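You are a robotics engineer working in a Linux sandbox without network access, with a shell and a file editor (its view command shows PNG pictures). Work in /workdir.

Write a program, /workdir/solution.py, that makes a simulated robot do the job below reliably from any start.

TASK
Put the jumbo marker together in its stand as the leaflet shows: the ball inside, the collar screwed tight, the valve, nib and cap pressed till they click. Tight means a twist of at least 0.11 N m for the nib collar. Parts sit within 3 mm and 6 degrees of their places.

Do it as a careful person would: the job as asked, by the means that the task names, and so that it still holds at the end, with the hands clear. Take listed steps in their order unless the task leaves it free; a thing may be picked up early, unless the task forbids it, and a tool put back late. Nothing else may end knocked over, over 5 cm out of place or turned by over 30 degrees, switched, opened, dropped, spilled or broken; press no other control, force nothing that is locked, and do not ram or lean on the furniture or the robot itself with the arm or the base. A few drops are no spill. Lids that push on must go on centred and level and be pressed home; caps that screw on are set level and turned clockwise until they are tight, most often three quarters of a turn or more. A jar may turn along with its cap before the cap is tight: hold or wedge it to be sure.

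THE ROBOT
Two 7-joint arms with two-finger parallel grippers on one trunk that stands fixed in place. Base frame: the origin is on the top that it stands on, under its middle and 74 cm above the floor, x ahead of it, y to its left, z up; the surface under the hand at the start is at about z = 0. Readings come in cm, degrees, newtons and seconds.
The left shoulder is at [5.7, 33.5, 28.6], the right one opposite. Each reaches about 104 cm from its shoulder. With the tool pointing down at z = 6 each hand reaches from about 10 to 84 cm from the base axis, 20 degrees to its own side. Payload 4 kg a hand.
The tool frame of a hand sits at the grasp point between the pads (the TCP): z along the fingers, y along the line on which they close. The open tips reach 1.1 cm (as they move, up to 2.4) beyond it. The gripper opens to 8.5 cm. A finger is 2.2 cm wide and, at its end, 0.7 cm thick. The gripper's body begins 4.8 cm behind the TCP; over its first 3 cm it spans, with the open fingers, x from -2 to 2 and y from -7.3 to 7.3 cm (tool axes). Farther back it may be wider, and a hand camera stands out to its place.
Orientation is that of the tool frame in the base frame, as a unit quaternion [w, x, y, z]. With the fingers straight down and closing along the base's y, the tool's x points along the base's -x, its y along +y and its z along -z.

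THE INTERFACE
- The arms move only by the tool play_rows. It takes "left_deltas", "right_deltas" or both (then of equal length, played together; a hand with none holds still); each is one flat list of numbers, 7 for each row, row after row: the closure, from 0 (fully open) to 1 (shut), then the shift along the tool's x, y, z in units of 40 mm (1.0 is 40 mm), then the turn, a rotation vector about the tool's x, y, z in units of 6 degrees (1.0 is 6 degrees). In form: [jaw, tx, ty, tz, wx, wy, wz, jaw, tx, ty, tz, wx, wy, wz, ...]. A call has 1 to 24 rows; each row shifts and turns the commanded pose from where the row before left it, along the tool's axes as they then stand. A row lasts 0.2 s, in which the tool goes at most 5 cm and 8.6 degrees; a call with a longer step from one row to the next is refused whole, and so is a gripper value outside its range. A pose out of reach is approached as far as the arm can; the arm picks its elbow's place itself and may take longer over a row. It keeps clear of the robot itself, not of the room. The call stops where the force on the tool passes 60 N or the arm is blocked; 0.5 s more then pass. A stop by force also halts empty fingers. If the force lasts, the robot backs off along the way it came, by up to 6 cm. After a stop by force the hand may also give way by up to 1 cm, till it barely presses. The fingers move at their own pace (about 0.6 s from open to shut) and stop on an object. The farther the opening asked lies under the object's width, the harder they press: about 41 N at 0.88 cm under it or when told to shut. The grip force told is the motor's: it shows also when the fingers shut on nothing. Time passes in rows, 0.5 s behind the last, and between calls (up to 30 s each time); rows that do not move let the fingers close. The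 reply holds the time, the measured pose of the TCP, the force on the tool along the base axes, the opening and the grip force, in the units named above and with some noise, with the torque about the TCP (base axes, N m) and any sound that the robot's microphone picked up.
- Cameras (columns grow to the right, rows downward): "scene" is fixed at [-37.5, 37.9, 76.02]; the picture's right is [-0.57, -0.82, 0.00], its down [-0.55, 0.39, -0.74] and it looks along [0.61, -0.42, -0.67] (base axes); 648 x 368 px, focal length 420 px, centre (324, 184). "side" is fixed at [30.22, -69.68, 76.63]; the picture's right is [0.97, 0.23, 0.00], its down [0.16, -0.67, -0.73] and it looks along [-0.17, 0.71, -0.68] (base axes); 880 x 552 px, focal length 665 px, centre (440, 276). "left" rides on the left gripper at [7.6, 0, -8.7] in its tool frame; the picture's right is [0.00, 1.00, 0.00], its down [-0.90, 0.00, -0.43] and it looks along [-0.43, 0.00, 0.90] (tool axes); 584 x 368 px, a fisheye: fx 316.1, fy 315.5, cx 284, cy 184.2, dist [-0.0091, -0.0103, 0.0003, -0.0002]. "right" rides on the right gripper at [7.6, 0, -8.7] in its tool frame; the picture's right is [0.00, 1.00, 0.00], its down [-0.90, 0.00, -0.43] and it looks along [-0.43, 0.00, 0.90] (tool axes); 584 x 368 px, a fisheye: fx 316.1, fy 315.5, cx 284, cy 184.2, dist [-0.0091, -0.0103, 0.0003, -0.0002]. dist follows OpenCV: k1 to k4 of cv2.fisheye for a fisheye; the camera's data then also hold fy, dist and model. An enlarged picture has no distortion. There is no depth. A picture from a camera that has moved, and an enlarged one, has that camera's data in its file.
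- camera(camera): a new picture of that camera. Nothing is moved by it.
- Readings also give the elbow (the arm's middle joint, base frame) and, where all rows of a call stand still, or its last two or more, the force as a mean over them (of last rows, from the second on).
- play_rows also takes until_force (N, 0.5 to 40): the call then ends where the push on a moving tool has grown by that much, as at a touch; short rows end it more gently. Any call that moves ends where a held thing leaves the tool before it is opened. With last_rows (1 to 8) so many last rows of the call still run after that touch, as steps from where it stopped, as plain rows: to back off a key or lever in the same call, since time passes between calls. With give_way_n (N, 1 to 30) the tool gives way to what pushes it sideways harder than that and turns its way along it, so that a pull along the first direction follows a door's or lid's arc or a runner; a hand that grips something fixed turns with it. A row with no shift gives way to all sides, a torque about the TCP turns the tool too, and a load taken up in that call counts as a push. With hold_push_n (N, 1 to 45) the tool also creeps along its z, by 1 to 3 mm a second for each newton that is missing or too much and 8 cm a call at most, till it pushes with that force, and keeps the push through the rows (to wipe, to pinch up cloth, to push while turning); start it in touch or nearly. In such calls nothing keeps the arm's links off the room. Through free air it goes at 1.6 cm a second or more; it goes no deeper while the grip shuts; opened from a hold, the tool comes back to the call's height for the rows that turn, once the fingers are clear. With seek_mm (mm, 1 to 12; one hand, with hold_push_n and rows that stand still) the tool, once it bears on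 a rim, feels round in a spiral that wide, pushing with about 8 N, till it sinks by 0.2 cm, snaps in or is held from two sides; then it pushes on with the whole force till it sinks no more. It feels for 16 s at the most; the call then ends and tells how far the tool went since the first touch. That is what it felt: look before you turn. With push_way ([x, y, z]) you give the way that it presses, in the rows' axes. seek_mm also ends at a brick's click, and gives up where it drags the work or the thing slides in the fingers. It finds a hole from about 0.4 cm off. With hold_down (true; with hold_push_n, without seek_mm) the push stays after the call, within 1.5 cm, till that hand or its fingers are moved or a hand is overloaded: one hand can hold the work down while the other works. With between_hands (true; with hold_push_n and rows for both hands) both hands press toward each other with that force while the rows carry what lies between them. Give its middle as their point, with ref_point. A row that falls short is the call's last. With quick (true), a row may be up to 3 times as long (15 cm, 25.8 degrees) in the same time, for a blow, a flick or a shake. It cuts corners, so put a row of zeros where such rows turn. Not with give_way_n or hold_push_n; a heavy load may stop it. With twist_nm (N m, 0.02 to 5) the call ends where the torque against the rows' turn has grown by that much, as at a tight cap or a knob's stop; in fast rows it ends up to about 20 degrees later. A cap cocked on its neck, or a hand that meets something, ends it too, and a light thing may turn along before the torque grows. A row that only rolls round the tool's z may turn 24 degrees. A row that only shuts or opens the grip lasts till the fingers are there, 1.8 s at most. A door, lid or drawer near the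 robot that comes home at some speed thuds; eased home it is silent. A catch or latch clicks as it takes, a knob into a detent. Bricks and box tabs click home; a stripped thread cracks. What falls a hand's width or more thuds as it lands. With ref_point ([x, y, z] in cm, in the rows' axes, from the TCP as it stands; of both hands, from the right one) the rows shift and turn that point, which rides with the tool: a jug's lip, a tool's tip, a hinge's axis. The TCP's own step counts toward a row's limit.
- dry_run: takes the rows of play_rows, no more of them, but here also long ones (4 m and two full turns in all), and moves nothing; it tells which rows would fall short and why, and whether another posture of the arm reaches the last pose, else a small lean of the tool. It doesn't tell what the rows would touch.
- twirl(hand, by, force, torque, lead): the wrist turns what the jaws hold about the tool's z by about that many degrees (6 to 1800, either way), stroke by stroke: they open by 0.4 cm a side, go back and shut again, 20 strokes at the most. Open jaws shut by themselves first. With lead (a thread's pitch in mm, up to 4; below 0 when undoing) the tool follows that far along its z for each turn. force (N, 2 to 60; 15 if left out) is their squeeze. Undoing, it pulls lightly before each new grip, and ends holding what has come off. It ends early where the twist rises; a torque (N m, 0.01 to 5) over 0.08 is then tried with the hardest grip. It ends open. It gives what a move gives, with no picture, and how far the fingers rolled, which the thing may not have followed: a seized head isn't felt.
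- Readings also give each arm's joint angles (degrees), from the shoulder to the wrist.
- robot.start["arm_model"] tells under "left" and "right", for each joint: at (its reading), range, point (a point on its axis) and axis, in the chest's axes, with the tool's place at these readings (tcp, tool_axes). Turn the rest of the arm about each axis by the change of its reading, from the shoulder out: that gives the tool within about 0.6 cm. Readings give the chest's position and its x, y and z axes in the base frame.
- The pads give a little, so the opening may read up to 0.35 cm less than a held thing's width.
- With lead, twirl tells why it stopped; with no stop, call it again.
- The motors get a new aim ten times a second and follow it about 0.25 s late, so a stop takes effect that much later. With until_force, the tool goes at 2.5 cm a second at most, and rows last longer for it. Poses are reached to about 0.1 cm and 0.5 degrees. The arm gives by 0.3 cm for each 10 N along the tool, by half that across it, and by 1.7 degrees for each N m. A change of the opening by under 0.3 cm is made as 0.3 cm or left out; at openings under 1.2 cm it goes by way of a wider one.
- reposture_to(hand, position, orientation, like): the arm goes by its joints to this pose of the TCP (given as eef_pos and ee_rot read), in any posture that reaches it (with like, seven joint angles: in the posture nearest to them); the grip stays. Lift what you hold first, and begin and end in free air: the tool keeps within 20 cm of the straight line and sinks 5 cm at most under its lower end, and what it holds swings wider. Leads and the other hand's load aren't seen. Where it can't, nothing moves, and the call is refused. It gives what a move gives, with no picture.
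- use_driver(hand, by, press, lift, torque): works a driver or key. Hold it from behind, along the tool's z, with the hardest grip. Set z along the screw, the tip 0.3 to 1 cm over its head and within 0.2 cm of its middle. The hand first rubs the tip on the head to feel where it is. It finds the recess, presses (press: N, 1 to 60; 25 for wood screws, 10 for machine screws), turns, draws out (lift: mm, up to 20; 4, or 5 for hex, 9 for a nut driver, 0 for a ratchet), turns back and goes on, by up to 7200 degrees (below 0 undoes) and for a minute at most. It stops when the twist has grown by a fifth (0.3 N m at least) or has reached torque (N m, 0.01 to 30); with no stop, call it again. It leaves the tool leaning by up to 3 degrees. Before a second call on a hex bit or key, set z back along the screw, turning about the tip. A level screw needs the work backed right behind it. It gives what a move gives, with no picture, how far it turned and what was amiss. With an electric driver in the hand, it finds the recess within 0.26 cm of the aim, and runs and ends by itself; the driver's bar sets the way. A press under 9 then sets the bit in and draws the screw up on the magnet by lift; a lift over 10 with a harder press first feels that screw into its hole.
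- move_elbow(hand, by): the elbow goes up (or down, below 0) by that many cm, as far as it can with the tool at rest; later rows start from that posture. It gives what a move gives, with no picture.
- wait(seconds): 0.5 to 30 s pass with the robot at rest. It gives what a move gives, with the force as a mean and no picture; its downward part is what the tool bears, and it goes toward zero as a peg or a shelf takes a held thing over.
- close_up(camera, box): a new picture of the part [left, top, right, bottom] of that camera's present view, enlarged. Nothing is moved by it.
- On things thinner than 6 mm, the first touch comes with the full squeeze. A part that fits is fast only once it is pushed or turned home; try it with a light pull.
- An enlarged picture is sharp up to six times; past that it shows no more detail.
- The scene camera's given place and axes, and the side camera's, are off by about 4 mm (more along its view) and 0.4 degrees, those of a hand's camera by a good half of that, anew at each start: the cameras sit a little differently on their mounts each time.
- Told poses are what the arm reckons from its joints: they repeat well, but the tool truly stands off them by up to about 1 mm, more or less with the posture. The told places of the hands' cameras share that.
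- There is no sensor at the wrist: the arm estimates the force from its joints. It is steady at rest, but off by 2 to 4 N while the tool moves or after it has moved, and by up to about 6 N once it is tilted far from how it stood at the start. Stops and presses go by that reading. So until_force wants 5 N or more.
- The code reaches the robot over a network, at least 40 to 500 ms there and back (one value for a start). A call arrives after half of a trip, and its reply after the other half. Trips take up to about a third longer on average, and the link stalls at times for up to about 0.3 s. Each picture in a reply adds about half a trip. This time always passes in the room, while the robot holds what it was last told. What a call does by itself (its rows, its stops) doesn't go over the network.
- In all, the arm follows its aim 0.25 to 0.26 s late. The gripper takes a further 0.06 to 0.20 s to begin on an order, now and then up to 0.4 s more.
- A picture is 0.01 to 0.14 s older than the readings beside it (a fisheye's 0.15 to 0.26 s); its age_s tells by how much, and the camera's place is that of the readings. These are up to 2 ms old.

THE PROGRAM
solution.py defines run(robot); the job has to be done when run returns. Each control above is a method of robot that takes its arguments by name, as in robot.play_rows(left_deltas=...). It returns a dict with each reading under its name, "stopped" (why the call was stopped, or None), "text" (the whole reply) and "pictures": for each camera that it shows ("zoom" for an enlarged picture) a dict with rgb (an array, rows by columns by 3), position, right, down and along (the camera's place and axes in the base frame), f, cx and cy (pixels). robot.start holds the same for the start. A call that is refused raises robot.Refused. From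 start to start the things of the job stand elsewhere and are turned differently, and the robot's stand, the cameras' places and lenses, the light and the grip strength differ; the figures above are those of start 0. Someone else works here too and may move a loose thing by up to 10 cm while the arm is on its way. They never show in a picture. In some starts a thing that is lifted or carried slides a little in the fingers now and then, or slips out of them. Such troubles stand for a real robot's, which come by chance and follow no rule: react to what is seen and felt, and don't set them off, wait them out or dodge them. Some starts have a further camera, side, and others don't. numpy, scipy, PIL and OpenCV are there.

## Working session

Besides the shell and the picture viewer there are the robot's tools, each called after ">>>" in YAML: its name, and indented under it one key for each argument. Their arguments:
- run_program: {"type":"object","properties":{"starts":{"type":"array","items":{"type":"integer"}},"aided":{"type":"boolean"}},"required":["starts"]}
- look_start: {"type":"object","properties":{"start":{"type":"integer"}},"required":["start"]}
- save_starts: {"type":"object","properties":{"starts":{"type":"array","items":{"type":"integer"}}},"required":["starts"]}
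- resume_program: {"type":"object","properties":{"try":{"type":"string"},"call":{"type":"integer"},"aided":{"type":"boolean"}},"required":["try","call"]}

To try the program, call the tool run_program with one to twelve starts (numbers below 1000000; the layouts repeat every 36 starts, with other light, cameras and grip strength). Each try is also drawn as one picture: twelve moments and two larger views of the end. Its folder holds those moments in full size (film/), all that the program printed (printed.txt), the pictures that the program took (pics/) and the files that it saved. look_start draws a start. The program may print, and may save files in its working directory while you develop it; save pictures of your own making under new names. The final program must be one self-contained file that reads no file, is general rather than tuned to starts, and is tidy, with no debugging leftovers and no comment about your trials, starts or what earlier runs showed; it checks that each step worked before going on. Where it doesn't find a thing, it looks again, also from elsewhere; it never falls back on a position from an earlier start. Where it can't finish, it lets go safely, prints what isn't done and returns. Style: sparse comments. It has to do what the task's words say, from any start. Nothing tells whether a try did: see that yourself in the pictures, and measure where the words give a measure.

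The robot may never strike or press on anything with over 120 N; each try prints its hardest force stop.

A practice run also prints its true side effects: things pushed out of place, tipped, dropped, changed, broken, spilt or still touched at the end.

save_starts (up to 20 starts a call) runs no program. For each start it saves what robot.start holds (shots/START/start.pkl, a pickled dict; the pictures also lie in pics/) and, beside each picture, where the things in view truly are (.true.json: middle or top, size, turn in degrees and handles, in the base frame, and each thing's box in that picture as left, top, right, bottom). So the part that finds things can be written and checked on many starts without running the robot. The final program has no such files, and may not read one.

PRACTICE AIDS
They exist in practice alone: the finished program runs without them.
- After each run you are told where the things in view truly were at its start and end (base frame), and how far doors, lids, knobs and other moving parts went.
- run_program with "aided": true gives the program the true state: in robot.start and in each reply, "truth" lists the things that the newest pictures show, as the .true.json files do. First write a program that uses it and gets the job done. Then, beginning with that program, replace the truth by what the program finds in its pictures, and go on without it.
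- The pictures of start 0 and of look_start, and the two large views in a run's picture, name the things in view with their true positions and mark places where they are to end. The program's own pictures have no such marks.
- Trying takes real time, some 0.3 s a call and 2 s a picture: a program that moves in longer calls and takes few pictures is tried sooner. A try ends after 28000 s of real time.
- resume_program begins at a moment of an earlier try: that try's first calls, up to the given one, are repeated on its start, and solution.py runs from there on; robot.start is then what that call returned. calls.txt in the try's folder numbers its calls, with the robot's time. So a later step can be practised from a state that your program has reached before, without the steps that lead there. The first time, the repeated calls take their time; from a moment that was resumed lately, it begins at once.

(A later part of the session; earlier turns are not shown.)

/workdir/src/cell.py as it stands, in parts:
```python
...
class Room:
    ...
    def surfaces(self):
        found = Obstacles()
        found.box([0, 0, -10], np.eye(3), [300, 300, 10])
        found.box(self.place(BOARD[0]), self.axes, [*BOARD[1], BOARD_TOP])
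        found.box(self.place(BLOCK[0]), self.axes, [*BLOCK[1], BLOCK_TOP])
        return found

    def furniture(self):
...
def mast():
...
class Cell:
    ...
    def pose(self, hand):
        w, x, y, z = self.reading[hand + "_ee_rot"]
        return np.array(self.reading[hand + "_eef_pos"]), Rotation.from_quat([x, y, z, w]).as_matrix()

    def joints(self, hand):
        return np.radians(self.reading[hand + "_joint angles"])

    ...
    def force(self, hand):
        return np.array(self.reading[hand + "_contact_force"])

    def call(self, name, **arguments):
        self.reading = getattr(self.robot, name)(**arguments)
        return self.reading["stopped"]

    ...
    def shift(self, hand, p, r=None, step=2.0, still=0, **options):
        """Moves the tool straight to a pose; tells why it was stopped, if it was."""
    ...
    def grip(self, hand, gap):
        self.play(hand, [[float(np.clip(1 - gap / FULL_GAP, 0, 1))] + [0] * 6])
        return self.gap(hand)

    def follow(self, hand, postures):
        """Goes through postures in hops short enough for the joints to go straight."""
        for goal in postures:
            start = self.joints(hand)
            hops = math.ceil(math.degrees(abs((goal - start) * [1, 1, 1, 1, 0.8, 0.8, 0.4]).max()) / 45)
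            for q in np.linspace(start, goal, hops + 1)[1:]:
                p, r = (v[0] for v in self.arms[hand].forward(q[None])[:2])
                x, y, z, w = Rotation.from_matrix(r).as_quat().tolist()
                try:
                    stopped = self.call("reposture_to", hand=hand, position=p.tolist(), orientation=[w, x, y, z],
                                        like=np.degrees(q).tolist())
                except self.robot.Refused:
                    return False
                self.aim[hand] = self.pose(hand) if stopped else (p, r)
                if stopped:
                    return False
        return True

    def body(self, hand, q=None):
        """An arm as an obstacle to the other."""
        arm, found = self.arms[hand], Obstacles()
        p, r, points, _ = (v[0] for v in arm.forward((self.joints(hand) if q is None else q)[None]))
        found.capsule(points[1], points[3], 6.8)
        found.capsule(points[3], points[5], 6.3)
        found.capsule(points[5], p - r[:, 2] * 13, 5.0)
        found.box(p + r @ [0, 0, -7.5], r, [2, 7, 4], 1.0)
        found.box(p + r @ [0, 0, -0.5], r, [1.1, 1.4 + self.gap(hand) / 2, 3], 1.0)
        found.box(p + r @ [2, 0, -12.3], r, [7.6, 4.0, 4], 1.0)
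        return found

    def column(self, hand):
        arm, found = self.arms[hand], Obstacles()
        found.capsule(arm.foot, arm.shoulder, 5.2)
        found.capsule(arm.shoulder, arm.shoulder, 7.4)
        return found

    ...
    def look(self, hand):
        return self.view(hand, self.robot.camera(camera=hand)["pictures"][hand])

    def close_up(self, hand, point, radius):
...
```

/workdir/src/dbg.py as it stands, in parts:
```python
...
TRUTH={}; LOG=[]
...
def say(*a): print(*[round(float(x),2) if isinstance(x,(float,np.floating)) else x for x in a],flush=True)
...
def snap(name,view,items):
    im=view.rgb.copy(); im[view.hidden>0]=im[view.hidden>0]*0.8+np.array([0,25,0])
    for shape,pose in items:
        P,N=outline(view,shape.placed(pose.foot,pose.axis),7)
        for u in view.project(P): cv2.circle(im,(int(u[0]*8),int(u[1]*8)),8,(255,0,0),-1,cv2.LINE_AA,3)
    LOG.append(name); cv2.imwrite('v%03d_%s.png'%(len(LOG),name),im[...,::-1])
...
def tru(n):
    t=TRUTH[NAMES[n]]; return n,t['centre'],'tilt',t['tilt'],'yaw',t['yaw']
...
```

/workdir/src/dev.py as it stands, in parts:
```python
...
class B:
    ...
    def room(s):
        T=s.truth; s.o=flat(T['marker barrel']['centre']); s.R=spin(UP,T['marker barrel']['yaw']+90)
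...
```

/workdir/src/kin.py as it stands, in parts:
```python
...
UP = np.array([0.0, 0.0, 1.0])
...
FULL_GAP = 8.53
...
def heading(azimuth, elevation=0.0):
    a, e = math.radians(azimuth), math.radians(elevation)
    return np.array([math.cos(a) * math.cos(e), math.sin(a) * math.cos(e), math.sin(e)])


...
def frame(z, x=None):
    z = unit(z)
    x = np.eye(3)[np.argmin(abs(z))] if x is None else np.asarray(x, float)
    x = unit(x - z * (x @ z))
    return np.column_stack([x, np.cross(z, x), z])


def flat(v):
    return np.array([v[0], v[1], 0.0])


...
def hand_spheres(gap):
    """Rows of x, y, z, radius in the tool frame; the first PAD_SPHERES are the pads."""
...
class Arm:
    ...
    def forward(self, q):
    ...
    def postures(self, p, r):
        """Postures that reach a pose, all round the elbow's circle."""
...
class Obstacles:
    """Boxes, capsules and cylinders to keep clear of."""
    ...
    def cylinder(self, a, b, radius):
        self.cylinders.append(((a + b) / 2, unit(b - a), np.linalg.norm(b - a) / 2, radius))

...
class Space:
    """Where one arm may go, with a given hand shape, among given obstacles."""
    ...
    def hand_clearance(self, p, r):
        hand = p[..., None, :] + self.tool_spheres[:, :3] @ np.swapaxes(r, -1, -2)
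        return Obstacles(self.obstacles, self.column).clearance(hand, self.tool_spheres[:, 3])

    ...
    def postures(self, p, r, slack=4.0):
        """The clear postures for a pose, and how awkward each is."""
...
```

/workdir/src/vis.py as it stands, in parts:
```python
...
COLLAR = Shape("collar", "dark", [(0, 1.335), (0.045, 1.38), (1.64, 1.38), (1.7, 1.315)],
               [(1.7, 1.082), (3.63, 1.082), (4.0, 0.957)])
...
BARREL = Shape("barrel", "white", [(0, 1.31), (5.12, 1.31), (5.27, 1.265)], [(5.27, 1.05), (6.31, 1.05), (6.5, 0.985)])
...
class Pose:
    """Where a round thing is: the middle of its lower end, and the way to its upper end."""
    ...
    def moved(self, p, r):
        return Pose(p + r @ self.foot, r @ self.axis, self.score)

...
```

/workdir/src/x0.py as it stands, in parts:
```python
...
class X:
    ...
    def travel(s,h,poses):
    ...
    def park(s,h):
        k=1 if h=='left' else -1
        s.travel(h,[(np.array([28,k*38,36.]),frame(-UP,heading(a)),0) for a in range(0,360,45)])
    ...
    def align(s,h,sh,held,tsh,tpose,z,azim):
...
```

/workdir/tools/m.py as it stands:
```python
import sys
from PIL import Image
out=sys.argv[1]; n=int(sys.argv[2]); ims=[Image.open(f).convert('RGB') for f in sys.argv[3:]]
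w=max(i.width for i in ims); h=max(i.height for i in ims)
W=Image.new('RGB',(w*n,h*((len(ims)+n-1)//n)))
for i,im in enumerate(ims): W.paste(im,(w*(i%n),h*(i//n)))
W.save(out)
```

View /workdir/runs/012_start2/film.png

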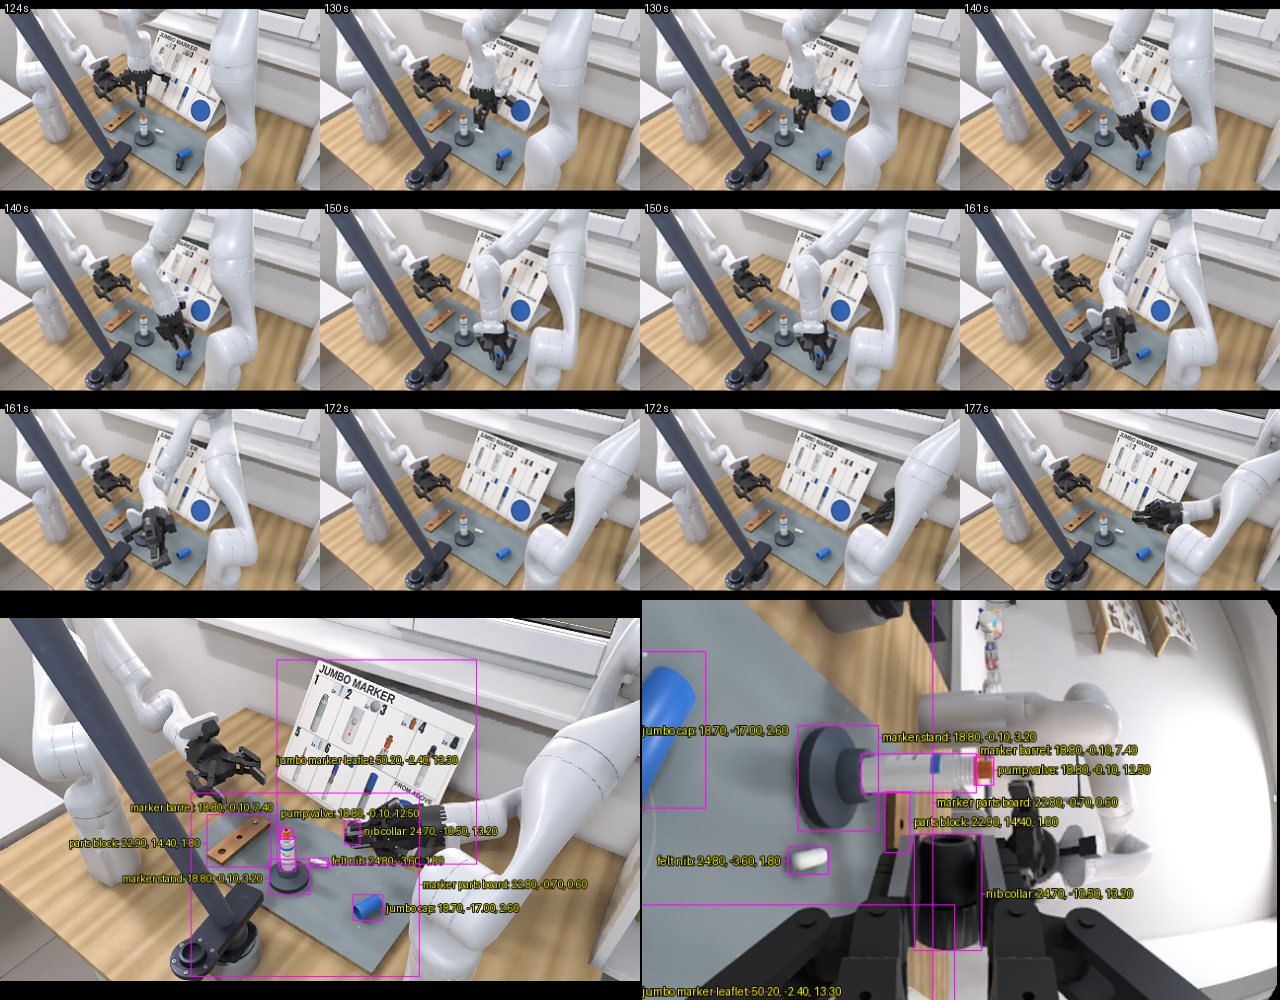

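```bash
cd /workdir; cp src/x1.py src/x1_collar.py; cat > src/x1.py <<'EOF'
START=2
def dry(c,h,p,r):
    p0,r0=c.aim[h]; turn=Rotation.from_matrix(r0.T@r).as_rotvec(); n=8
    rows=[[c.closure[h],*((p-p0)@r0@Rotation.from_rotvec(turn*i/n).as_matrix()/n/4),*(np.degrees(turn)/n/6)] for i in range(n)]
    say('DRY',c.robot.r.dry_run(**{h+'_deltas':[float(v) for v in np.ravel(rows)]})['text'][:900])
def hop(c,h,q):
    p,r=(v[0] for v in c.arms[h].forward(q[None])[:2]); x,y,z,w=Rotation.from_matrix(r).as_quat().tolist()
    try: c.reading=c.robot.r.reposture_to(hand=h,position=p.tolist(),orientation=[w,x,y,z],like=np.degrees(q).tolist()); c.aim[h]=p,r; say('ok',p,np.degrees(q).round(),np.degrees(c.joints(h)).round()); return True
    except c.robot.Refused as e: say('refused',p,np.degrees(q).round(),e)
def steps(x,c):
    h='right'; x.top=14.2; c.closure[h]=1-1.6/FULL_GAP
    q0=c.joints(h); q1=np.radians([8.7278,82.007,0.1229,133.018,-69.379,100.03,-144.93]); say(np.degrees(q0),c.pose(h)[0])
    p,r,pts,_=(v[0] for v in c.arms[h].forward(q1[None])); say(pts[[1,3,5]])
    dry(c,h,p,r)
    hop(c,h,q1)
    for t in (0.25,0.5,0.75,0.9,1): hop(c,h,q0+(q1-q0)*t)
    x.park('left')
    hop(c,h,q1)
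    dry(c,h,p,r)
    dry(c,h,np.array([2.66,-8.84,29.66]),Rotation.from_quat([0.1945,-0.5836,-0.4558,0.6432]).as_matrix())
EOF
cat src/kin.py src/vis.py src/cell.py src/plan.py src/dbg.py src/x0.py src/x1.py > solution.py
```

```text
(no output)
```

>>> resume_program:
  try: "012_start2"
  call: 94
  aided: true

```text
start 2: the program ran to its end; ended at 194 s after 13 calls; force stops 0; side effects: mk collar is still touched; picture: runs/013_start2/film.png
truly, at the start (base frame, cm): mixing ball middle [28.0, 13.7, 2.9], turned -98.0 degrees; pump valve middle [19.3, -7.7, 2.1], turned -150.0 degrees; nib collar middle [13.6, -17.3, 2.5], turned -109.0 degrees; felt nib middle [24.8, -3.6, 1.8], turned -178.0 degrees; jumbo cap middle [20.8, -12.7, 2.6], turned 63.0 degrees; jumbo marker leaflet middle [50.2, -2.4, 13.3], turned -107.0 degrees; gift box middle [42.1, -67.6, 36.6], turned -98.0 degrees; marker barrel middle [18.8, -0.2, 7.4], turned -98.0 degrees; parts block middle [22.9, 14.4, 1.8], turned -98.0 degrees; marker stand middle [18.8, -0.2, 3.2], turned -98.0 degrees; marker parts board middle [22.8, -0.7, 0.6], turned -98.0 degrees; window handle middle [69.9, 1.3, 68.7], turned to 0.0 degrees (shut 0.0, open 90.0)
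truly, at the end (base frame, cm): pump valve middle [18.8, -0.1, 12.5], turned -51.0 degrees; nib collar middle [18.7, -0.2, 18.6], turned -114.0 degrees; felt nib middle [24.8, -3.6, 1.8], turned -178.0 degrees; jumbo cap middle [18.7, -17.0, 2.6], turned -119.0 degrees; marker barrel middle [18.8, -0.1, 7.4], turned -98.0 degrees; marker stand middle [18.8, -0.1, 3.2], turned -98.0 degrees; marker parts board middle [22.8, -0.7, 0.6], turned -98.0 degrees; parts block middle [22.9, 14.4, 1.8], turned -98.0 degrees; jumbo marker leaflet middle [50.2, -2.4, 13.3], turned -107.0 degrees
truly, parts that move: window handle turns from 0 (shut) to 90 (open) degrees: 0 at the start, 0 to 0 on the way, 0 at the end
['stopped', 'text', 'time_s', 'left_eef_pos', 'left_ee_rot', 'left_contact_force', 'left_moment', 'left_finger_gap', 'left_grip_force', 'left_joint angles', 'left_elbow', 'right_eef_pos', 'right_ee_rot', 'right_contact_force', 'right_moment', 'right_finger_gap', 'right_grip_force', 'right_joint angles', 'right_elbow', 'chest position', 'chest axes', 'truth', 'pictures', 'arm_model']
#1 wait r t 178.3 [24.47, -12.46, 13.66] F [-1.6, 1.2, -3.4] M [0.49, 0.37, -0.37] gap 2.13 21.7 {'seconds': 0.5} 
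{'left': array([-0.1 ,  0.17,  0.18]), 'right': array([ 0.2 , -0.12,  0.26])}
[ -21.3   60.   -13.6  125.4  -46.4   67.9 -100.9] [ 24.47 -12.46  13.66]
[[  6.08 -33.52  28.58]
 [ 47.27 -27.19  34.44]
 [ 29.35 -29.34   8.68]]
DRY every row is in reach
refused [19.41 -1.98 19.19] [   9.   82.    0.  133.  -69.  100. -145.] it found no way there; nothing moved
ok [21.89 -9.15 16.42] [ -14.   66.  -10.  127.  -52.   76. -112.] [ -13.   65.   -9.  128.  -53.   77. -111.]
ok [20.37 -6.46 18.51] [  -6.   71.   -7.  129.  -58.   84. -123.] [  -7.   71.   -8.  129.  -58.   83. -123.]
ok [19.68 -4.11 19.51] [   1.   77.   -3.  131.  -64.   92. -134.] [   2.   77.   -3.  131.  -64.   93. -134.]
ok [19.49 -2.81 19.48] [   6.   80.   -1.  132.  -67.   97. -141.] [   6.   80.   -1.  132.  -67.   97. -140.]
ok [19.41 -1.98 19.19] [   9.   82.    0.  133.  -69.  100. -145.] [   9.   82.    0.  133.  -69.  100. -145.]
travel left [28. 38. 36.] [-0. -0. -1.] [-0.71 -0.71  0.  ] [-13. -12.   0. 107.   0.  85. 148.] cost 0.88 1
ok [19.41 -1.98 19.19] [   9.   82.    0.  133.  -69.  100. -145.] [   9.   82.    0.  133.  -69.  100. -145.]
DRY every row is in reach
DRY every row is in reach
```

```bash
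cd /workdir; tail -n +3 runs/013_start2/printed.txt | cut -c1-700
```

```text
{'left': array([-0.1 ,  0.17,  0.18]), 'right': array([ 0.2 , -0.12,  0.26])}
[ -21.3   60.   -13.6  125.4  -46.4   67.9 -100.9] [ 24.47 -12.46  13.66]
[[  6.08 -33.52  28.58]
 [ 47.27 -27.19  34.44]
 [ 29.35 -29.34   8.68]]
DRY every row is in reach
refused [19.41 -1.98 19.19] [   9.   82.    0.  133.  -69.  100. -145.] it found no way there; nothing moved
ok [21.89 -9.15 16.42] [ -14.   66.  -10.  127.  -52.   76. -112.] [ -13.   65.   -9.  128.  -53.   77. -111.]
ok [20.37 -6.46 18.51] [  -6.   71.   -7.  129.  -58.   84. -123.] [  -7.   71.   -8.  129.  -58.   83. -123.]
ok [19.68 -4.11 19.51] [   1.   77.   -3.  131.  -64.   92. -134.] [   2.   77.   -3.  131.  -64.   93. -134.]
ok [19.49 -2.81 19.48] [   6.   80.   -1.  132.  -67.   97. -141.] [   6.   80.   -1.  132.  -67.   97. -140.]
ok [19.41 -1.98 19.19] [   9.   82.    0.  133.  -69.  100. -145.] [   9.   82.    0.  133.  -69.  100. -145.]
travel left [28. 38. 36.] [-0. -0. -1.] [-0.71 -0.71  0.  ] [-13. -12.   0. 107.   0.  85. 148.] cost 0.88 1
ok [19.41 -1.98 19.19] [   9.   82.    0.  133.  -69.  100. -145.] [   9.   82.    0.  133.  -69.  100. -145.]
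DRY every row is in reach
DRY every row is in reach
```

```bash
cd /workdir; python - <<'EOF'
s=open('/workdir/src/cell.py').read()
a=s.index('    def follow('); b=s.index('    def body(')
s=s[:a]+'''    def hop(self, hand, goal):
        """Goes to a posture close by; a hop that is refused is halved, and in the end made by rows."""
        start = self.joints(hand)
        p, r = (v[0] for v in self.arms[hand].forward(goal[None])[:2])
        x, y, z, w = Rotation.from_matrix(r).as_quat().tolist()
        try:
            stopped = self.call("reposture_to", hand=hand, position=p.tolist(), orientation=[w, x, y, z],
                                like=np.degrees(goal).tolist())
        except self.robot.Refused:
            if math.degrees(abs(goal - start).max()) < 12:
                return not self.shift(hand, p, r)
            return self.hop(hand, (start + goal) / 2) and self.hop(hand, goal)
        self.aim[hand] = self.pose(hand) if stopped else (p, r)
        return not stopped

    def follow(self, hand, postures):
        for goal in postures:
            start = self.joints(hand)
            hops = math.ceil(math.degrees(abs((goal - start) * [1, 1, 1, 1, 0.8, 0.8, 0.4]).max()) / 40)
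            if not all(self.hop(hand, q) for q in np.linspace(start, goal, hops + 1)[1:]):
                return False
        return True

'''+s[b:]
open('/workdir/src/cell.py','w').write(s)
EOF
tail -1 runs/013_start2/calls.txt
cat > src/x1.py <<'EOF'
START=2
def steps(x,c):
    h='right'; x.top=14.2; c.closure[h]=1-1.6/FULL_GAP
    held=Pose([-3.01,0.06,1.01],[0.94,0,0.34])
    bar=Pose(x.room.origin+UP*6.5,UP)
    held=x.align(h,COLLAR,held,BARREL,bar,14.7,-70)
    f0=c.force(h)[2]
    for i in range(20):
        c.shift(h,c.aim[h][0]-UP*(0.5 if i<2 else 0.2),still=2); say('    foot',held.moved(*c.pose(h)).foot,tru('collar'))
        if i%4==0: snap('push',c.close_up('left',flat(bar.foot)+UP*13,4),[])
        if c.force(h)[2]>f0+10: break
    c.grip(h,4); snap('push',c.close_up('left',flat(bar.foot)+UP*13,4),[]); say(tru('collar'),tru('barrel'))
EOF
cat src/kin.py src/vis.py src/cell.py src/plan.py src/dbg.py src/x0.py src/x1.py > solution.py
```

```text
106 193.7 s dry_run
```

>>> resume_program:
  try: "013_start2"
  call: 104
  aided: true

```text
start 2: the program ran to its end; ended at 221 s after 21 calls; force stops 0; side effects: none; picture: runs/014_start2/film.png
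truly, at the start (base frame, cm): mixing ball middle [28.0, 13.7, 2.9], turned -98.0 degrees; pump valve middle [19.3, -7.7, 2.1], turned -150.0 degrees; nib collar middle [13.6, -17.3, 2.5], turned -109.0 degrees; felt nib middle [24.8, -3.6, 1.8], turned -178.0 degrees; jumbo cap middle [20.8, -12.7, 2.6], turned 63.0 degrees; jumbo marker leaflet middle [50.2, -2.4, 13.3], turned -107.0 degrees; gift box middle [42.1, -67.6, 36.6], turned -98.0 degrees; marker barrel middle [18.8, -0.2, 7.4], turned -98.0 degrees; parts block middle [22.9, 14.4, 1.8], turned -98.0 degrees; marker stand middle [18.8, -0.2, 3.2], turned -98.0 degrees; marker parts board middle [22.8, -0.7, 0.6], turned -98.0 degrees; window handle middle [69.9, 1.3, 68.7], turned to 0.0 degrees (shut 0.0, open 90.0)
truly, at the end (base frame, cm): pump valve middle [18.7, -0.1, 12.5], turned -51.0 degrees; nib collar middle [18.7, -0.1, 14.7], turned -112.0 degrees; felt nib middle [24.8, -3.6, 1.8], turned -178.0 degrees; jumbo cap middle [18.7, -17.0, 2.6], turned -119.0 degrees; marker barrel middle [18.7, -0.1, 7.4], turned -98.0 degrees; marker stand middle [18.8, -0.1, 3.2], turned -98.0 degrees; marker parts board middle [22.8, -0.7, 0.6], turned -98.0 degrees; parts block middle [22.9, 14.4, 1.8], turned -98.0 degrees; jumbo marker leaflet middle [50.2, -2.4, 13.3], turned -107.0 degrees
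truly, parts that move: window handle turns from 0 (shut) to 90 (open) degrees: 0 at the start, 0 to 0 on the way, 0 at the end
ruth', 'pictures', 'arm_model']
#1 wait r t 194.4 [19.4, -1.96, 19.17] F [-3.5, 1.8, -4.2] M [0.75, 0.55, -0.45] gap 2.16 22.0 {'seconds': 0.5} 
{'left': array([-0.1 ,  0.17,  0.18]), 'right': array([ 0.2 , -0.12,  0.26])}
travel right [19.42 -1.98 19.19] [-0.32  0.88  0.34] [ 0.12 -0.32  0.94] [  -0.   83.   -9.  133.  -69.   89. -149.] cost 3.23 1
#3 play_r r t 197.1 [19.42, -1.92, 17.13] F [-3.3, 3.7, -3.4] M [0.82, 0.55, -0.29] gap 2.16 21.8  
#4 play_r l t 198.1 [28.01, 38.01, 35.99] F [-0.2, -1.0, -2.4] M [0.04, -0.03, -0.1] gap 8.52 0.1  
travel left [29.19  8.62 16.79] [-0.76 -0.64 -0.13] [-0.1  -0.08  0.99] [-12.  63. -27. 100. -33.  83. 150.] cost 1.44 1
travel left [25.58 11.65 16.79] [-0.5  -0.86 -0.13] [-0.07 -0.11  0.99] [-36.  66. -39. 122. -33.  59. 152.] cost 0.95 1
  target [ 0.34  0.35 -0.55] 0.24
  target [-0.04  0.01  0.01] 0.63
  part [-0.04  0.03  0.81] [-0.   -0.05  1.  ] 0.49
held [-2.26  0.03  1.32] [ 0.96 -0.02  0.29]
  miss [-0.04  0.08  0.79] 3.13
#10 play_r r t 208.1 [19.41, -2.01, 16.49] F [-3.2, 3.1, -4.3] M [0.95, 0.57, -0.38] gap 2.16 22.3  
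  miss [-0.05 -0.09  0.02] 0.32
#11 play_r r t 209.1 [19.54, -1.84, 16.48] F [-4.0, 2.0, -4.6] M [0.84, 0.61, -0.58] gap 2.16 21.9  
  miss [ 0.08  0.06 -0.01] 0.36
#12 play_r r t 210.3 [19.45, -1.99, 16.46] F [-3.0, 2.9, -5.2] M [0.93, 0.69, -0.38] gap 2.16 22.3  
#13 play_r r t 211.8 [19.44, -1.95, 15.96] F [-3.3, 3.4, -4.0] M [0.82, 0.63, -0.31] gap 2.16 21.9  
    foot [18.77 -0.14 14.19] ('collar', [18.8, -0.1, 15.4], 'tilt', 2, 'yaw', -111.0)
#15 play_r r t 213.8 [19.46, -1.93, 15.45] F [-4.6, 2.7, -3.7] M [0.7, 0.63, -0.53] gap 2.16 21.8  
    foot [18.78 -0.12 13.68] ('collar', [18.8, -0.1, 14.9], 'tilt', 2, 'yaw', -111.0)
#16 play_r r t 215.2 [19.49, -1.94, 15.31] F [-2.4, 2.5, -0.9] M [0.66, 0.45, -0.42] gap 2.16 22.5  
    foot [18.82 -0.13 13.54] ('collar', [18.8, -0.1, 14.7], 'tilt', 1, 'yaw', -112.0)
#17 play_r r t 216.6 [19.5, -1.94, 15.29] F [-2.5, 2.1, 2.5] M [0.59, 0.43, -0.38] gap 2.16 22.0  
    foot [18.83 -0.12 13.53] ('collar', [18.8, -0.1, 14.7], 'tilt', 1, 'yaw', -112.0)
#18 play_r r t 218.1 [19.5, -1.94, 15.27] F [-2.3, 1.9, 6.0] M [0.64, 0.44, -0.38] gap 2.16 22.1  
    foot [18.83 -0.12 13.51] ('collar', [18.8, -0.1, 14.7], 'tilt', 1, 'yaw', -112.0)
#20 play_r r t 220.3 [19.49, -1.93, 15.28] F [-3.5, 2.1, -2.7] M [0.52, 0.56, -0.39] gap 3.96 0.1  
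('collar', [18.7, -0.1, 14.7], 'tilt', 0, 'yaw', -112.0) ('barrel', [18.7, -0.1, 7.4], 'tilt', 0, 'yaw', -98.0)
```

```bash
cd /workdir; tail -n +3 runs/014_start2/printed.txt | cut -c1-200 | head -30;  python tools/m.py /tmp/a.png 3 runs/014_start2/v00*.png; tail -1 runs/014_start2/calls.txt
```

```text
{'left': array([-0.1 ,  0.17,  0.18]), 'right': array([ 0.2 , -0.12,  0.26])}
travel right [19.42 -1.98 19.19] [-0.32  0.88  0.34] [ 0.12 -0.32  0.94] [  -0.   83.   -9.  133.  -69.   89. -149.] cost 3.23 1
#3 play_r r t 197.1 [19.42, -1.92, 17.13] F [-3.3, 3.7, -3.4] M [0.82, 0.55, -0.29] gap 2.16 21.8  
#4 play_r l t 198.1 [28.01, 38.01, 35.99] F [-0.2, -1.0, -2.4] M [0.04, -0.03, -0.1] gap 8.52 0.1  
travel left [29.19  8.62 16.79] [-0.76 -0.64 -0.13] [-0.1  -0.08  0.99] [-12.  63. -27. 100. -33.  83. 150.] cost 1.44 1
travel left [25.58 11.65 16.79] [-0.5  -0.86 -0.13] [-0.07 -0.11  0.99] [-36.  66. -39. 122. -33.  59. 152.] cost 0.95 1
  target [ 0.34  0.35 -0.55] 0.24
  target [-0.04  0.01  0.01] 0.63
  part [-0.04  0.03  0.81] [-0.   -0.05  1.  ] 0.49
held [-2.26  0.03  1.32] [ 0.96 -0.02  0.29]
  miss [-0.04  0.08  0.79] 3.13
#10 play_r r t 208.1 [19.41, -2.01, 16.49] F [-3.2, 3.1, -4.3] M [0.95, 0.57, -0.38] gap 2.16 22.3  
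  miss [-0.05 -0.09  0.02] 0.32
#11 play_r r t 209.1 [19.54, -1.84, 16.48] F [-4.0, 2.0, -4.6] M [0.84, 0.61, -0.58] gap 2.16 21.9  
  miss [ 0.08  0.06 -0.01] 0.36
#12 play_r r t 210.3 [19.45, -1.99, 16.46] F [-3.0, 2.9, -5.2] M [0.93, 0.69, -0.38] gap 2.16 22.3  
#13 play_r r t 211.8 [19.44, -1.95, 15.96] F [-3.3, 3.4, -4.0] M [0.82, 0.63, -0.31] gap 2.16 21.9  
    foot [18.77 -0.14 14.19] ('collar', [18.8, -0.1, 15.4], 'tilt', 2, 'yaw', -111.0)
#15 play_r r t 213.8 [19.46, -1.93, 15.45] F [-4.6, 2.7, -3.7] M [0.7, 0.63, -0.53] gap 2.16 21.8  
    foot [18.78 -0.12 13.68] ('collar', [18.8, -0.1, 14.9], 'tilt', 2, 'yaw', -111.0)
#16 play_r r t 215.2 [19.49, -1.94, 15.31] F [-2.4, 2.5, -0.9] M [0.66, 0.45, -0.42] gap 2.16 22.5  
    foot [18.82 -0.13 13.54] ('collar', [18.8, -0.1, 14.7], 'tilt', 1, 'yaw', -112.0)
#17 play_r r t 216.6 [19.5, -1.94, 15.29] F [-2.5, 2.1, 2.5] M [0.59, 0.43, -0.38] gap 2.16 22.0  
    foot [18.83 -0.12 13.53] ('collar', [18.8, -0.1, 14.7], 'tilt', 1, 'yaw', -112.0)
#18 play_r r t 218.1 [19.5, -1.94, 15.27] F [-2.3, 1.9, 6.0] M [0.64, 0.44, -0.38] gap 2.16 22.1  
    foot [18.83 -0.12 13.51] ('collar', [18.8, -0.1, 14.7], 'tilt', 1, 'yaw', -112.0)
#20 play_r r t 220.3 [19.49, -1.93, 15.28] F [-3.5, 2.1, -2.7] M [0.52, 0.56, -0.39] gap 3.96 0.1  
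('collar', [18.7, -0.1, 14.7], 'tilt', 0, 'yaw', -112.0) ('barrel', [18.7, -0.1, 7.4], 'tilt', 0, 'yaw', -98.0)
125 220.6 s close_up
```

View /tmp/a.png

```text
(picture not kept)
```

```bash
cd /workdir
cat > src/x1.py <<'EOF'
START=2
def steps(x,c):
    h='right'; p,R=c.aim[h]; c.shift(h,p+UP*4-R[:,2]*4); x.top=16.7; o=np.array([18.75,-0.1,0])
    c.grip(h,3.8)
    x.travel(h,[(o+UP*(16.7+2.4+2),frame(-UP,heading(a)),0) for a in range(0,360,30)])
    c.shift(h,o+UP*(13.1+2.4),step=1,still=2)
    for i in range(7):
        c.call('twirl',hand=h,by=90 if i<2 else 180,force=15,torque=0.16,lead=3); c.aim[h]=c.pose(h)
        snap('push',c.close_up('left',o+UP*14,4),[]); say(tru('collar'),tru('barrel'),TRUTH.get('marker stand',{}).get('yaw'))
EOF
cat src/kin.py src/vis.py src/cell.py src/plan.py src/dbg.py src/x0.py src/x1.py > solution.py
```

```text
(no output)
```

>>> resume_program:
  try: "014_start2"
  call: 125
  aided: true

```text
start 2: the program ran to its end; ended at 399 s after 22 calls; force stops 0; side effects: none; picture: runs/015_start2/film.png
truly, at the start (base frame, cm): mixing ball middle [28.0, 13.7, 2.9], turned -98.0 degrees; pump valve middle [19.3, -7.7, 2.1], turned -150.0 degrees; nib collar middle [13.6, -17.3, 2.5], turned -109.0 degrees; felt nib middle [24.8, -3.6, 1.8], turned -178.0 degrees; jumbo cap middle [20.8, -12.7, 2.6], turned 63.0 degrees; jumbo marker leaflet middle [50.2, -2.4, 13.3], turned -107.0 degrees; gift box middle [42.1, -67.6, 36.6], turned -98.0 degrees; marker barrel middle [18.8, -0.2, 7.4], turned -98.0 degrees; parts block middle [22.9, 14.4, 1.8], turned -98.0 degrees; marker stand middle [18.8, -0.2, 3.2], turned -98.0 degrees; marker parts board middle [22.8, -0.7, 0.6], turned -98.0 degrees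; window handle middle [69.9, 1.3, 68.7], turned to 0.0 degrees (shut 0.0, open 90.0)
truly, at the end (base frame, cm): mixing ball middle [28.0, 13.7, 2.9], turned -98.0 degrees; pump valve middle [18.8, -0.1, 12.5], turned 3.0 degrees; nib collar middle [18.8, -0.1, 14.7], turned -113.0 degrees; felt nib middle [24.8, -3.6, 1.8], turned -178.0 degrees; jumbo cap middle [18.7, -17.0, 2.6], turned -119.0 degrees; marker barrel middle [18.8, -0.1, 7.4], turned -44.0 degrees; marker stand middle [18.8, -0.1, 3.2], turned -98.0 degrees; marker parts board middle [22.8, -0.7, 0.6], turned -98.0 degrees; parts block middle [22.9, 14.4, 1.8], turned -98.0 degrees; jumbo marker leaflet middle [50.2, -2.4, 13.3], turned -107.0 degrees
truly, parts that move: window handle turns from 0 (shut) to 90 (open) degrees: 0 at the start, 0 to 0 on the way, 0 at the end
.03, 0.83, -0.34] gap 3.96 0.1  
travel right [18.75 -0.1  21.1 ] [-0. -0. -1.] [ 0.5  -0.87  0.  ] [  37.   17.  -40.  110.   13.   57. -142.] cost 1.31 3
#8 play_r r t 237.6 [18.72, -0.12, 15.5] F [1.0, 0.1, -1.3] M [0.12, 0.16, 0.14] gap 3.96 0.1  
#9 twirl r t 253.2 [18.77, -0.17, 15.49] F [-0.5, -1.1, -0.6] M [0.25, -0.01, -0.13] gap 4.2 0.0 {'hand': 'right', 'by': 90, 'force': 15, 'torque': 0.16, 'lead': 3} ['fingers rolled: 90.0', 'strokes: 2']
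('collar', [18.8, -0.1, 14.7], 'tilt', 0, 'yaw', 156.0) ('barrel', [18.8, -0.1, 7.4], 'tilt', 0, 'yaw', 175.0) -98.0
#11 twirl r t 268.8 [18.83, -0.18, 15.45] F [0.0, -0.6, -0.7] M [0.19, 0.03, -0.03] gap 4.2 0.0 {'hand': 'right', 'by': 90, 'force': 15, 'torque': 0.16, 'lead': 3} ['fingers rolled: 90.0', 'strokes: 2']
('collar', [18.7, -0.1, 14.7], 'tilt', 0, 'yaw', 66.0) ('barrel', [18.7, -0.1, 7.4], 'tilt', 0, 'yaw', 86.0) -98.0
#13 twirl r t 294.7 [18.81, -0.19, 15.45] F [0.2, 0.4, -2.0] M [-0.01, 0.01, -0.05] gap 4.2 0.0 {'hand': 'right', 'by': 180, 'force': 15, 'torque': 0.16, 'lead': 3} ['fingers rolled: 180.0', 'strokes: 3']
('collar', [18.8, -0.1, 14.7], 'tilt', 0, 'yaw', -114.0) ('barrel', [18.8, -0.1, 7.4], 'tilt', 0, 'yaw', -87.0) -98.0
#15 twirl r t 320.6 [18.81, -0.2, 15.41] F [0.5, 0.0, -1.1] M [0.23, 0.01, -0.04] gap 4.2 0.0 {'hand': 'right', 'by': 180, 'force': 15, 'torque': 0.16, 'lead': 3} ['fingers rolled: 180.0', 'strokes: 3']
('collar', [18.8, -0.1, 14.7], 'tilt', 0, 'yaw', 66.0) ('barrel', [18.8, -0.1, 7.4], 'tilt', 0, 'yaw', 114.0) -98.0
#17 twirl r t 346.5 [18.79, -0.22, 15.4] F [2.0, 1.4, 0.2] M [-0.05, 0.31, -0.03] gap 4.2 0.1 {'hand': 'right', 'by': 180, 'force': 15, 'torque': 0.16, 'lead': 3} ['fingers rolled: 180.0', 'strokes: 3']
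('collar', [18.7, -0.1, 14.7], 'tilt', 0, 'yaw', -114.0) ('barrel', [18.7, -0.1, 7.4], 'tilt', 0, 'yaw', -55.0) -98.0
#19 twirl r t 372.4 [18.68, -0.13, 15.38] F [-0.5, 2.0, -1.0] M [-0.08, -0.18, -0.14] gap 4.2 0.1 {'hand': 'right', 'by': 180, 'force': 15, 'torque': 0.16, 'lead': 3} ['fingers rolled: 180.0', 'strokes: 3']
('collar', [18.8, -0.1, 14.7], 'tilt', 0, 'yaw', 67.0) ('barrel', [18.8, -0.1, 7.4], 'tilt', 0, 'yaw', 128.0) -98.0
#21 twirl r t 398.2 [18.7, -0.13, 15.34] F [0.1, 2.9, -2.0] M [-0.37, -0.02, -0.09] gap 4.2 0.1 {'hand': 'right', 'by': 180, 'force': 15, 'torque': 0.16, 'lead': 3} ['fingers rolled: 180.0', 'strokes: 3']
('collar', [18.8, -0.1, 14.7], 'tilt', 0, 'yaw', -113.0) ('barrel', [18.8, -0.1, 7.4], 'tilt', 0, 'yaw', -44.0) -98.0
```

```bash
cd /workdir; tail -n +3 runs/015_start2/printed.txt | cut -c1-600 | head -30;  python tools/m.py /tmp/a.png 4 runs/015_start2/v00*.png; tail -18 runs/015_start2/calls.txt
```

```text
{'left': array([-0.1 ,  0.17,  0.18]), 'right': array([ 0.2 , -0.12,  0.26])}
#2 play_r r t 223.9 [20.71, -5.51, 17.71] F [-2.6, 2.8, -7.2] M [1.02, 0.81, -0.32] gap 3.96 0.1  
#3 play_r r t 224.9 [20.72, -5.53, 17.7] F [-2.4, 2.7, -7.4] M [1.03, 0.83, -0.34] gap 3.96 0.1  
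travel right [18.75 -0.1  21.1 ] [-0. -0. -1.] [ 0.5  -0.87  0.  ] [  37.   17.  -40.  110.   13.   57. -142.] cost 1.31 3
#8 play_r r t 237.6 [18.72, -0.12, 15.5] F [1.0, 0.1, -1.3] M [0.12, 0.16, 0.14] gap 3.96 0.1  
#9 twirl r t 253.2 [18.77, -0.17, 15.49] F [-0.5, -1.1, -0.6] M [0.25, -0.01, -0.13] gap 4.2 0.0 {'hand': 'right', 'by': 90, 'force': 15, 'torque': 0.16, 'lead': 3} ['fingers rolled: 90.0', 'strokes: 2']
('collar', [18.8, -0.1, 14.7], 'tilt', 0, 'yaw', 156.0) ('barrel', [18.8, -0.1, 7.4], 'tilt', 0, 'yaw', 175.0) -98.0
#11 twirl r t 268.8 [18.83, -0.18, 15.45] F [0.0, -0.6, -0.7] M [0.19, 0.03, -0.03] gap 4.2 0.0 {'hand': 'right', 'by': 90, 'force': 15, 'torque': 0.16, 'lead': 3} ['fingers rolled: 90.0', 'strokes: 2']
('collar', [18.7, -0.1, 14.7], 'tilt', 0, 'yaw', 66.0) ('barrel', [18.7, -0.1, 7.4], 'tilt', 0, 'yaw', 86.0) -98.0
#13 twirl r t 294.7 [18.81, -0.19, 15.45] F [0.2, 0.4, -2.0] M [-0.01, 0.01, -0.05] gap 4.2 0.0 {'hand': 'right', 'by': 180, 'force': 15, 'torque': 0.16, 'lead': 3} ['fingers rolled: 180.0', 'strokes: 3']
('collar', [18.8, -0.1, 14.7], 'tilt', 0, 'yaw', -114.0) ('barrel', [18.8, -0.1, 7.4], 'tilt', 0, 'yaw', -87.0) -98.0
#15 twirl r t 320.6 [18.81, -0.2, 15.41] F [0.5, 0.0, -1.1] M [0.23, 0.01, -0.04] gap 4.2 0.0 {'hand': 'right', 'by': 180, 'force': 15, 'torque': 0.16, 'lead': 3} ['fingers rolled: 180.0', 'strokes: 3']
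('collar', [18.8, -0.1, 14.7], 'tilt', 0, 'yaw', 66.0) ('barrel', [18.8, -0.1, 7.4], 'tilt', 0, 'yaw', 114.0) -98.0
#17 twirl r t 346.5 [18.79, -0.22, 15.4] F [2.0, 1.4, 0.2] M [-0.05, 0.31, -0.03] gap 4.2 0.1 {'hand': 'right', 'by': 180, 'force': 15, 'torque': 0.16, 'lead': 3} ['fingers rolled: 180.0', 'strokes: 3']
('collar', [18.7, -0.1, 14.7], 'tilt', 0, 'yaw', -114.0) ('barrel', [18.7, -0.1, 7.4], 'tilt', 0, 'yaw', -55.0) -98.0
#19 twirl r t 372.4 [18.68, -0.13, 15.38] F [-0.5, 2.0, -1.0] M [-0.08, -0.18, -0.14] gap 4.2 0.1 {'hand': 'right', 'by': 180, 'force': 15, 'torque': 0.16, 'lead': 3} ['fingers rolled: 180.0', 'strokes: 3']
('collar', [18.8, -0.1, 14.7], 'tilt', 0, 'yaw', 67.0) ('barrel', [18.8, -0.1, 7.4], 'tilt', 0, 'yaw', 128.0) -98.0
#21 twirl r t 398.2 [18.7, -0.13, 15.34] F [0.1, 2.9, -2.0] M [-0.37, -0.02, -0.09] gap 4.2 0.1 {'hand': 'right', 'by': 180, 'force': 15, 'torque': 0.16, 'lead': 3} ['fingers rolled: 180.0', 'strokes: 3']
('collar', [18.8, -0.1, 14.7], 'tilt', 0, 'yaw', -113.0) ('barrel', [18.8, -0.1, 7.4], 'tilt', 0, 'yaw', -44.0) -98.0
130 229.6 s reposture_to
131 232.0 s reposture_to
132 235.2 s reposture_to
133 237.6 s play_rows
134 253.2 s twirl
135 253.5 s close_up
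136 268.8 s twirl
137 269.2 s close_up
138 294.7 s twirl
139 295.0 s close_up
140 320.6 s twirl
141 320.9 s close_up
142 346.5 s twirl
143 346.8 s close_up
144 372.4 s twirl
145 372.7 s close_up
146 398.2 s twirl
147 398.6 s close_up
```

```bash
cd /workdir
cat > src/x1.py <<'EOF'
START=2
def steps(x,c):
    h='right'; x.top=16.7; o=np.array([18.75,-0.1,0]); k='left'
    c.grip(k,5.0)
    O=Obstacles(x.room.surfaces(),x.room.furniture(),mast(),c.body(h),c.column(h))
    O.cylinder(o+UP*13,o+UP*18,3.6); O.cylinder(o+UP*18,o+UP*24,7.6); O.cylinder(o+UP*23,o+UP*33,10.3)
    S=Space(c.arms[k],O,hand_spheres(5)); opts=[]
    for az in range(0,360,15):
        for el in (0,10,20,30,40):
            for s in (1,-1):
                R=frame(-heading(az,el),s*UP); p=o+UP*8.8-R[:,2]*1.0
                cl=S.hand_clearance(p,R)
                if cl>0.5 and len(S.postures(p,R)[0]): opts.append((p-R[:,2]*6,R,el*0.02)); say(az,el,s,cl)
    p,R=x.travel(k,opts)
    c.shift(k,p+R[:,2]*6,R,step=1); c.grip(k,0)
    for i in range(4):
        c.call('twirl',hand=h,by=180,force=15,torque=0.16,lead=3); c.aim[h]=c.pose(h)
        snap('push',c.look(k),[]); say(tru('collar'),tru('barrel'),TRUTH.get('marker stand',{}).get('yaw'))
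        if c.reading.get('fingers rolled',180)<179: say(c.reading['text']); break
EOF
cat src/kin.py src/vis.py src/cell.py src/plan.py src/dbg.py src/x0.py src/x1.py > solution.py
```

```text
(no output)
```

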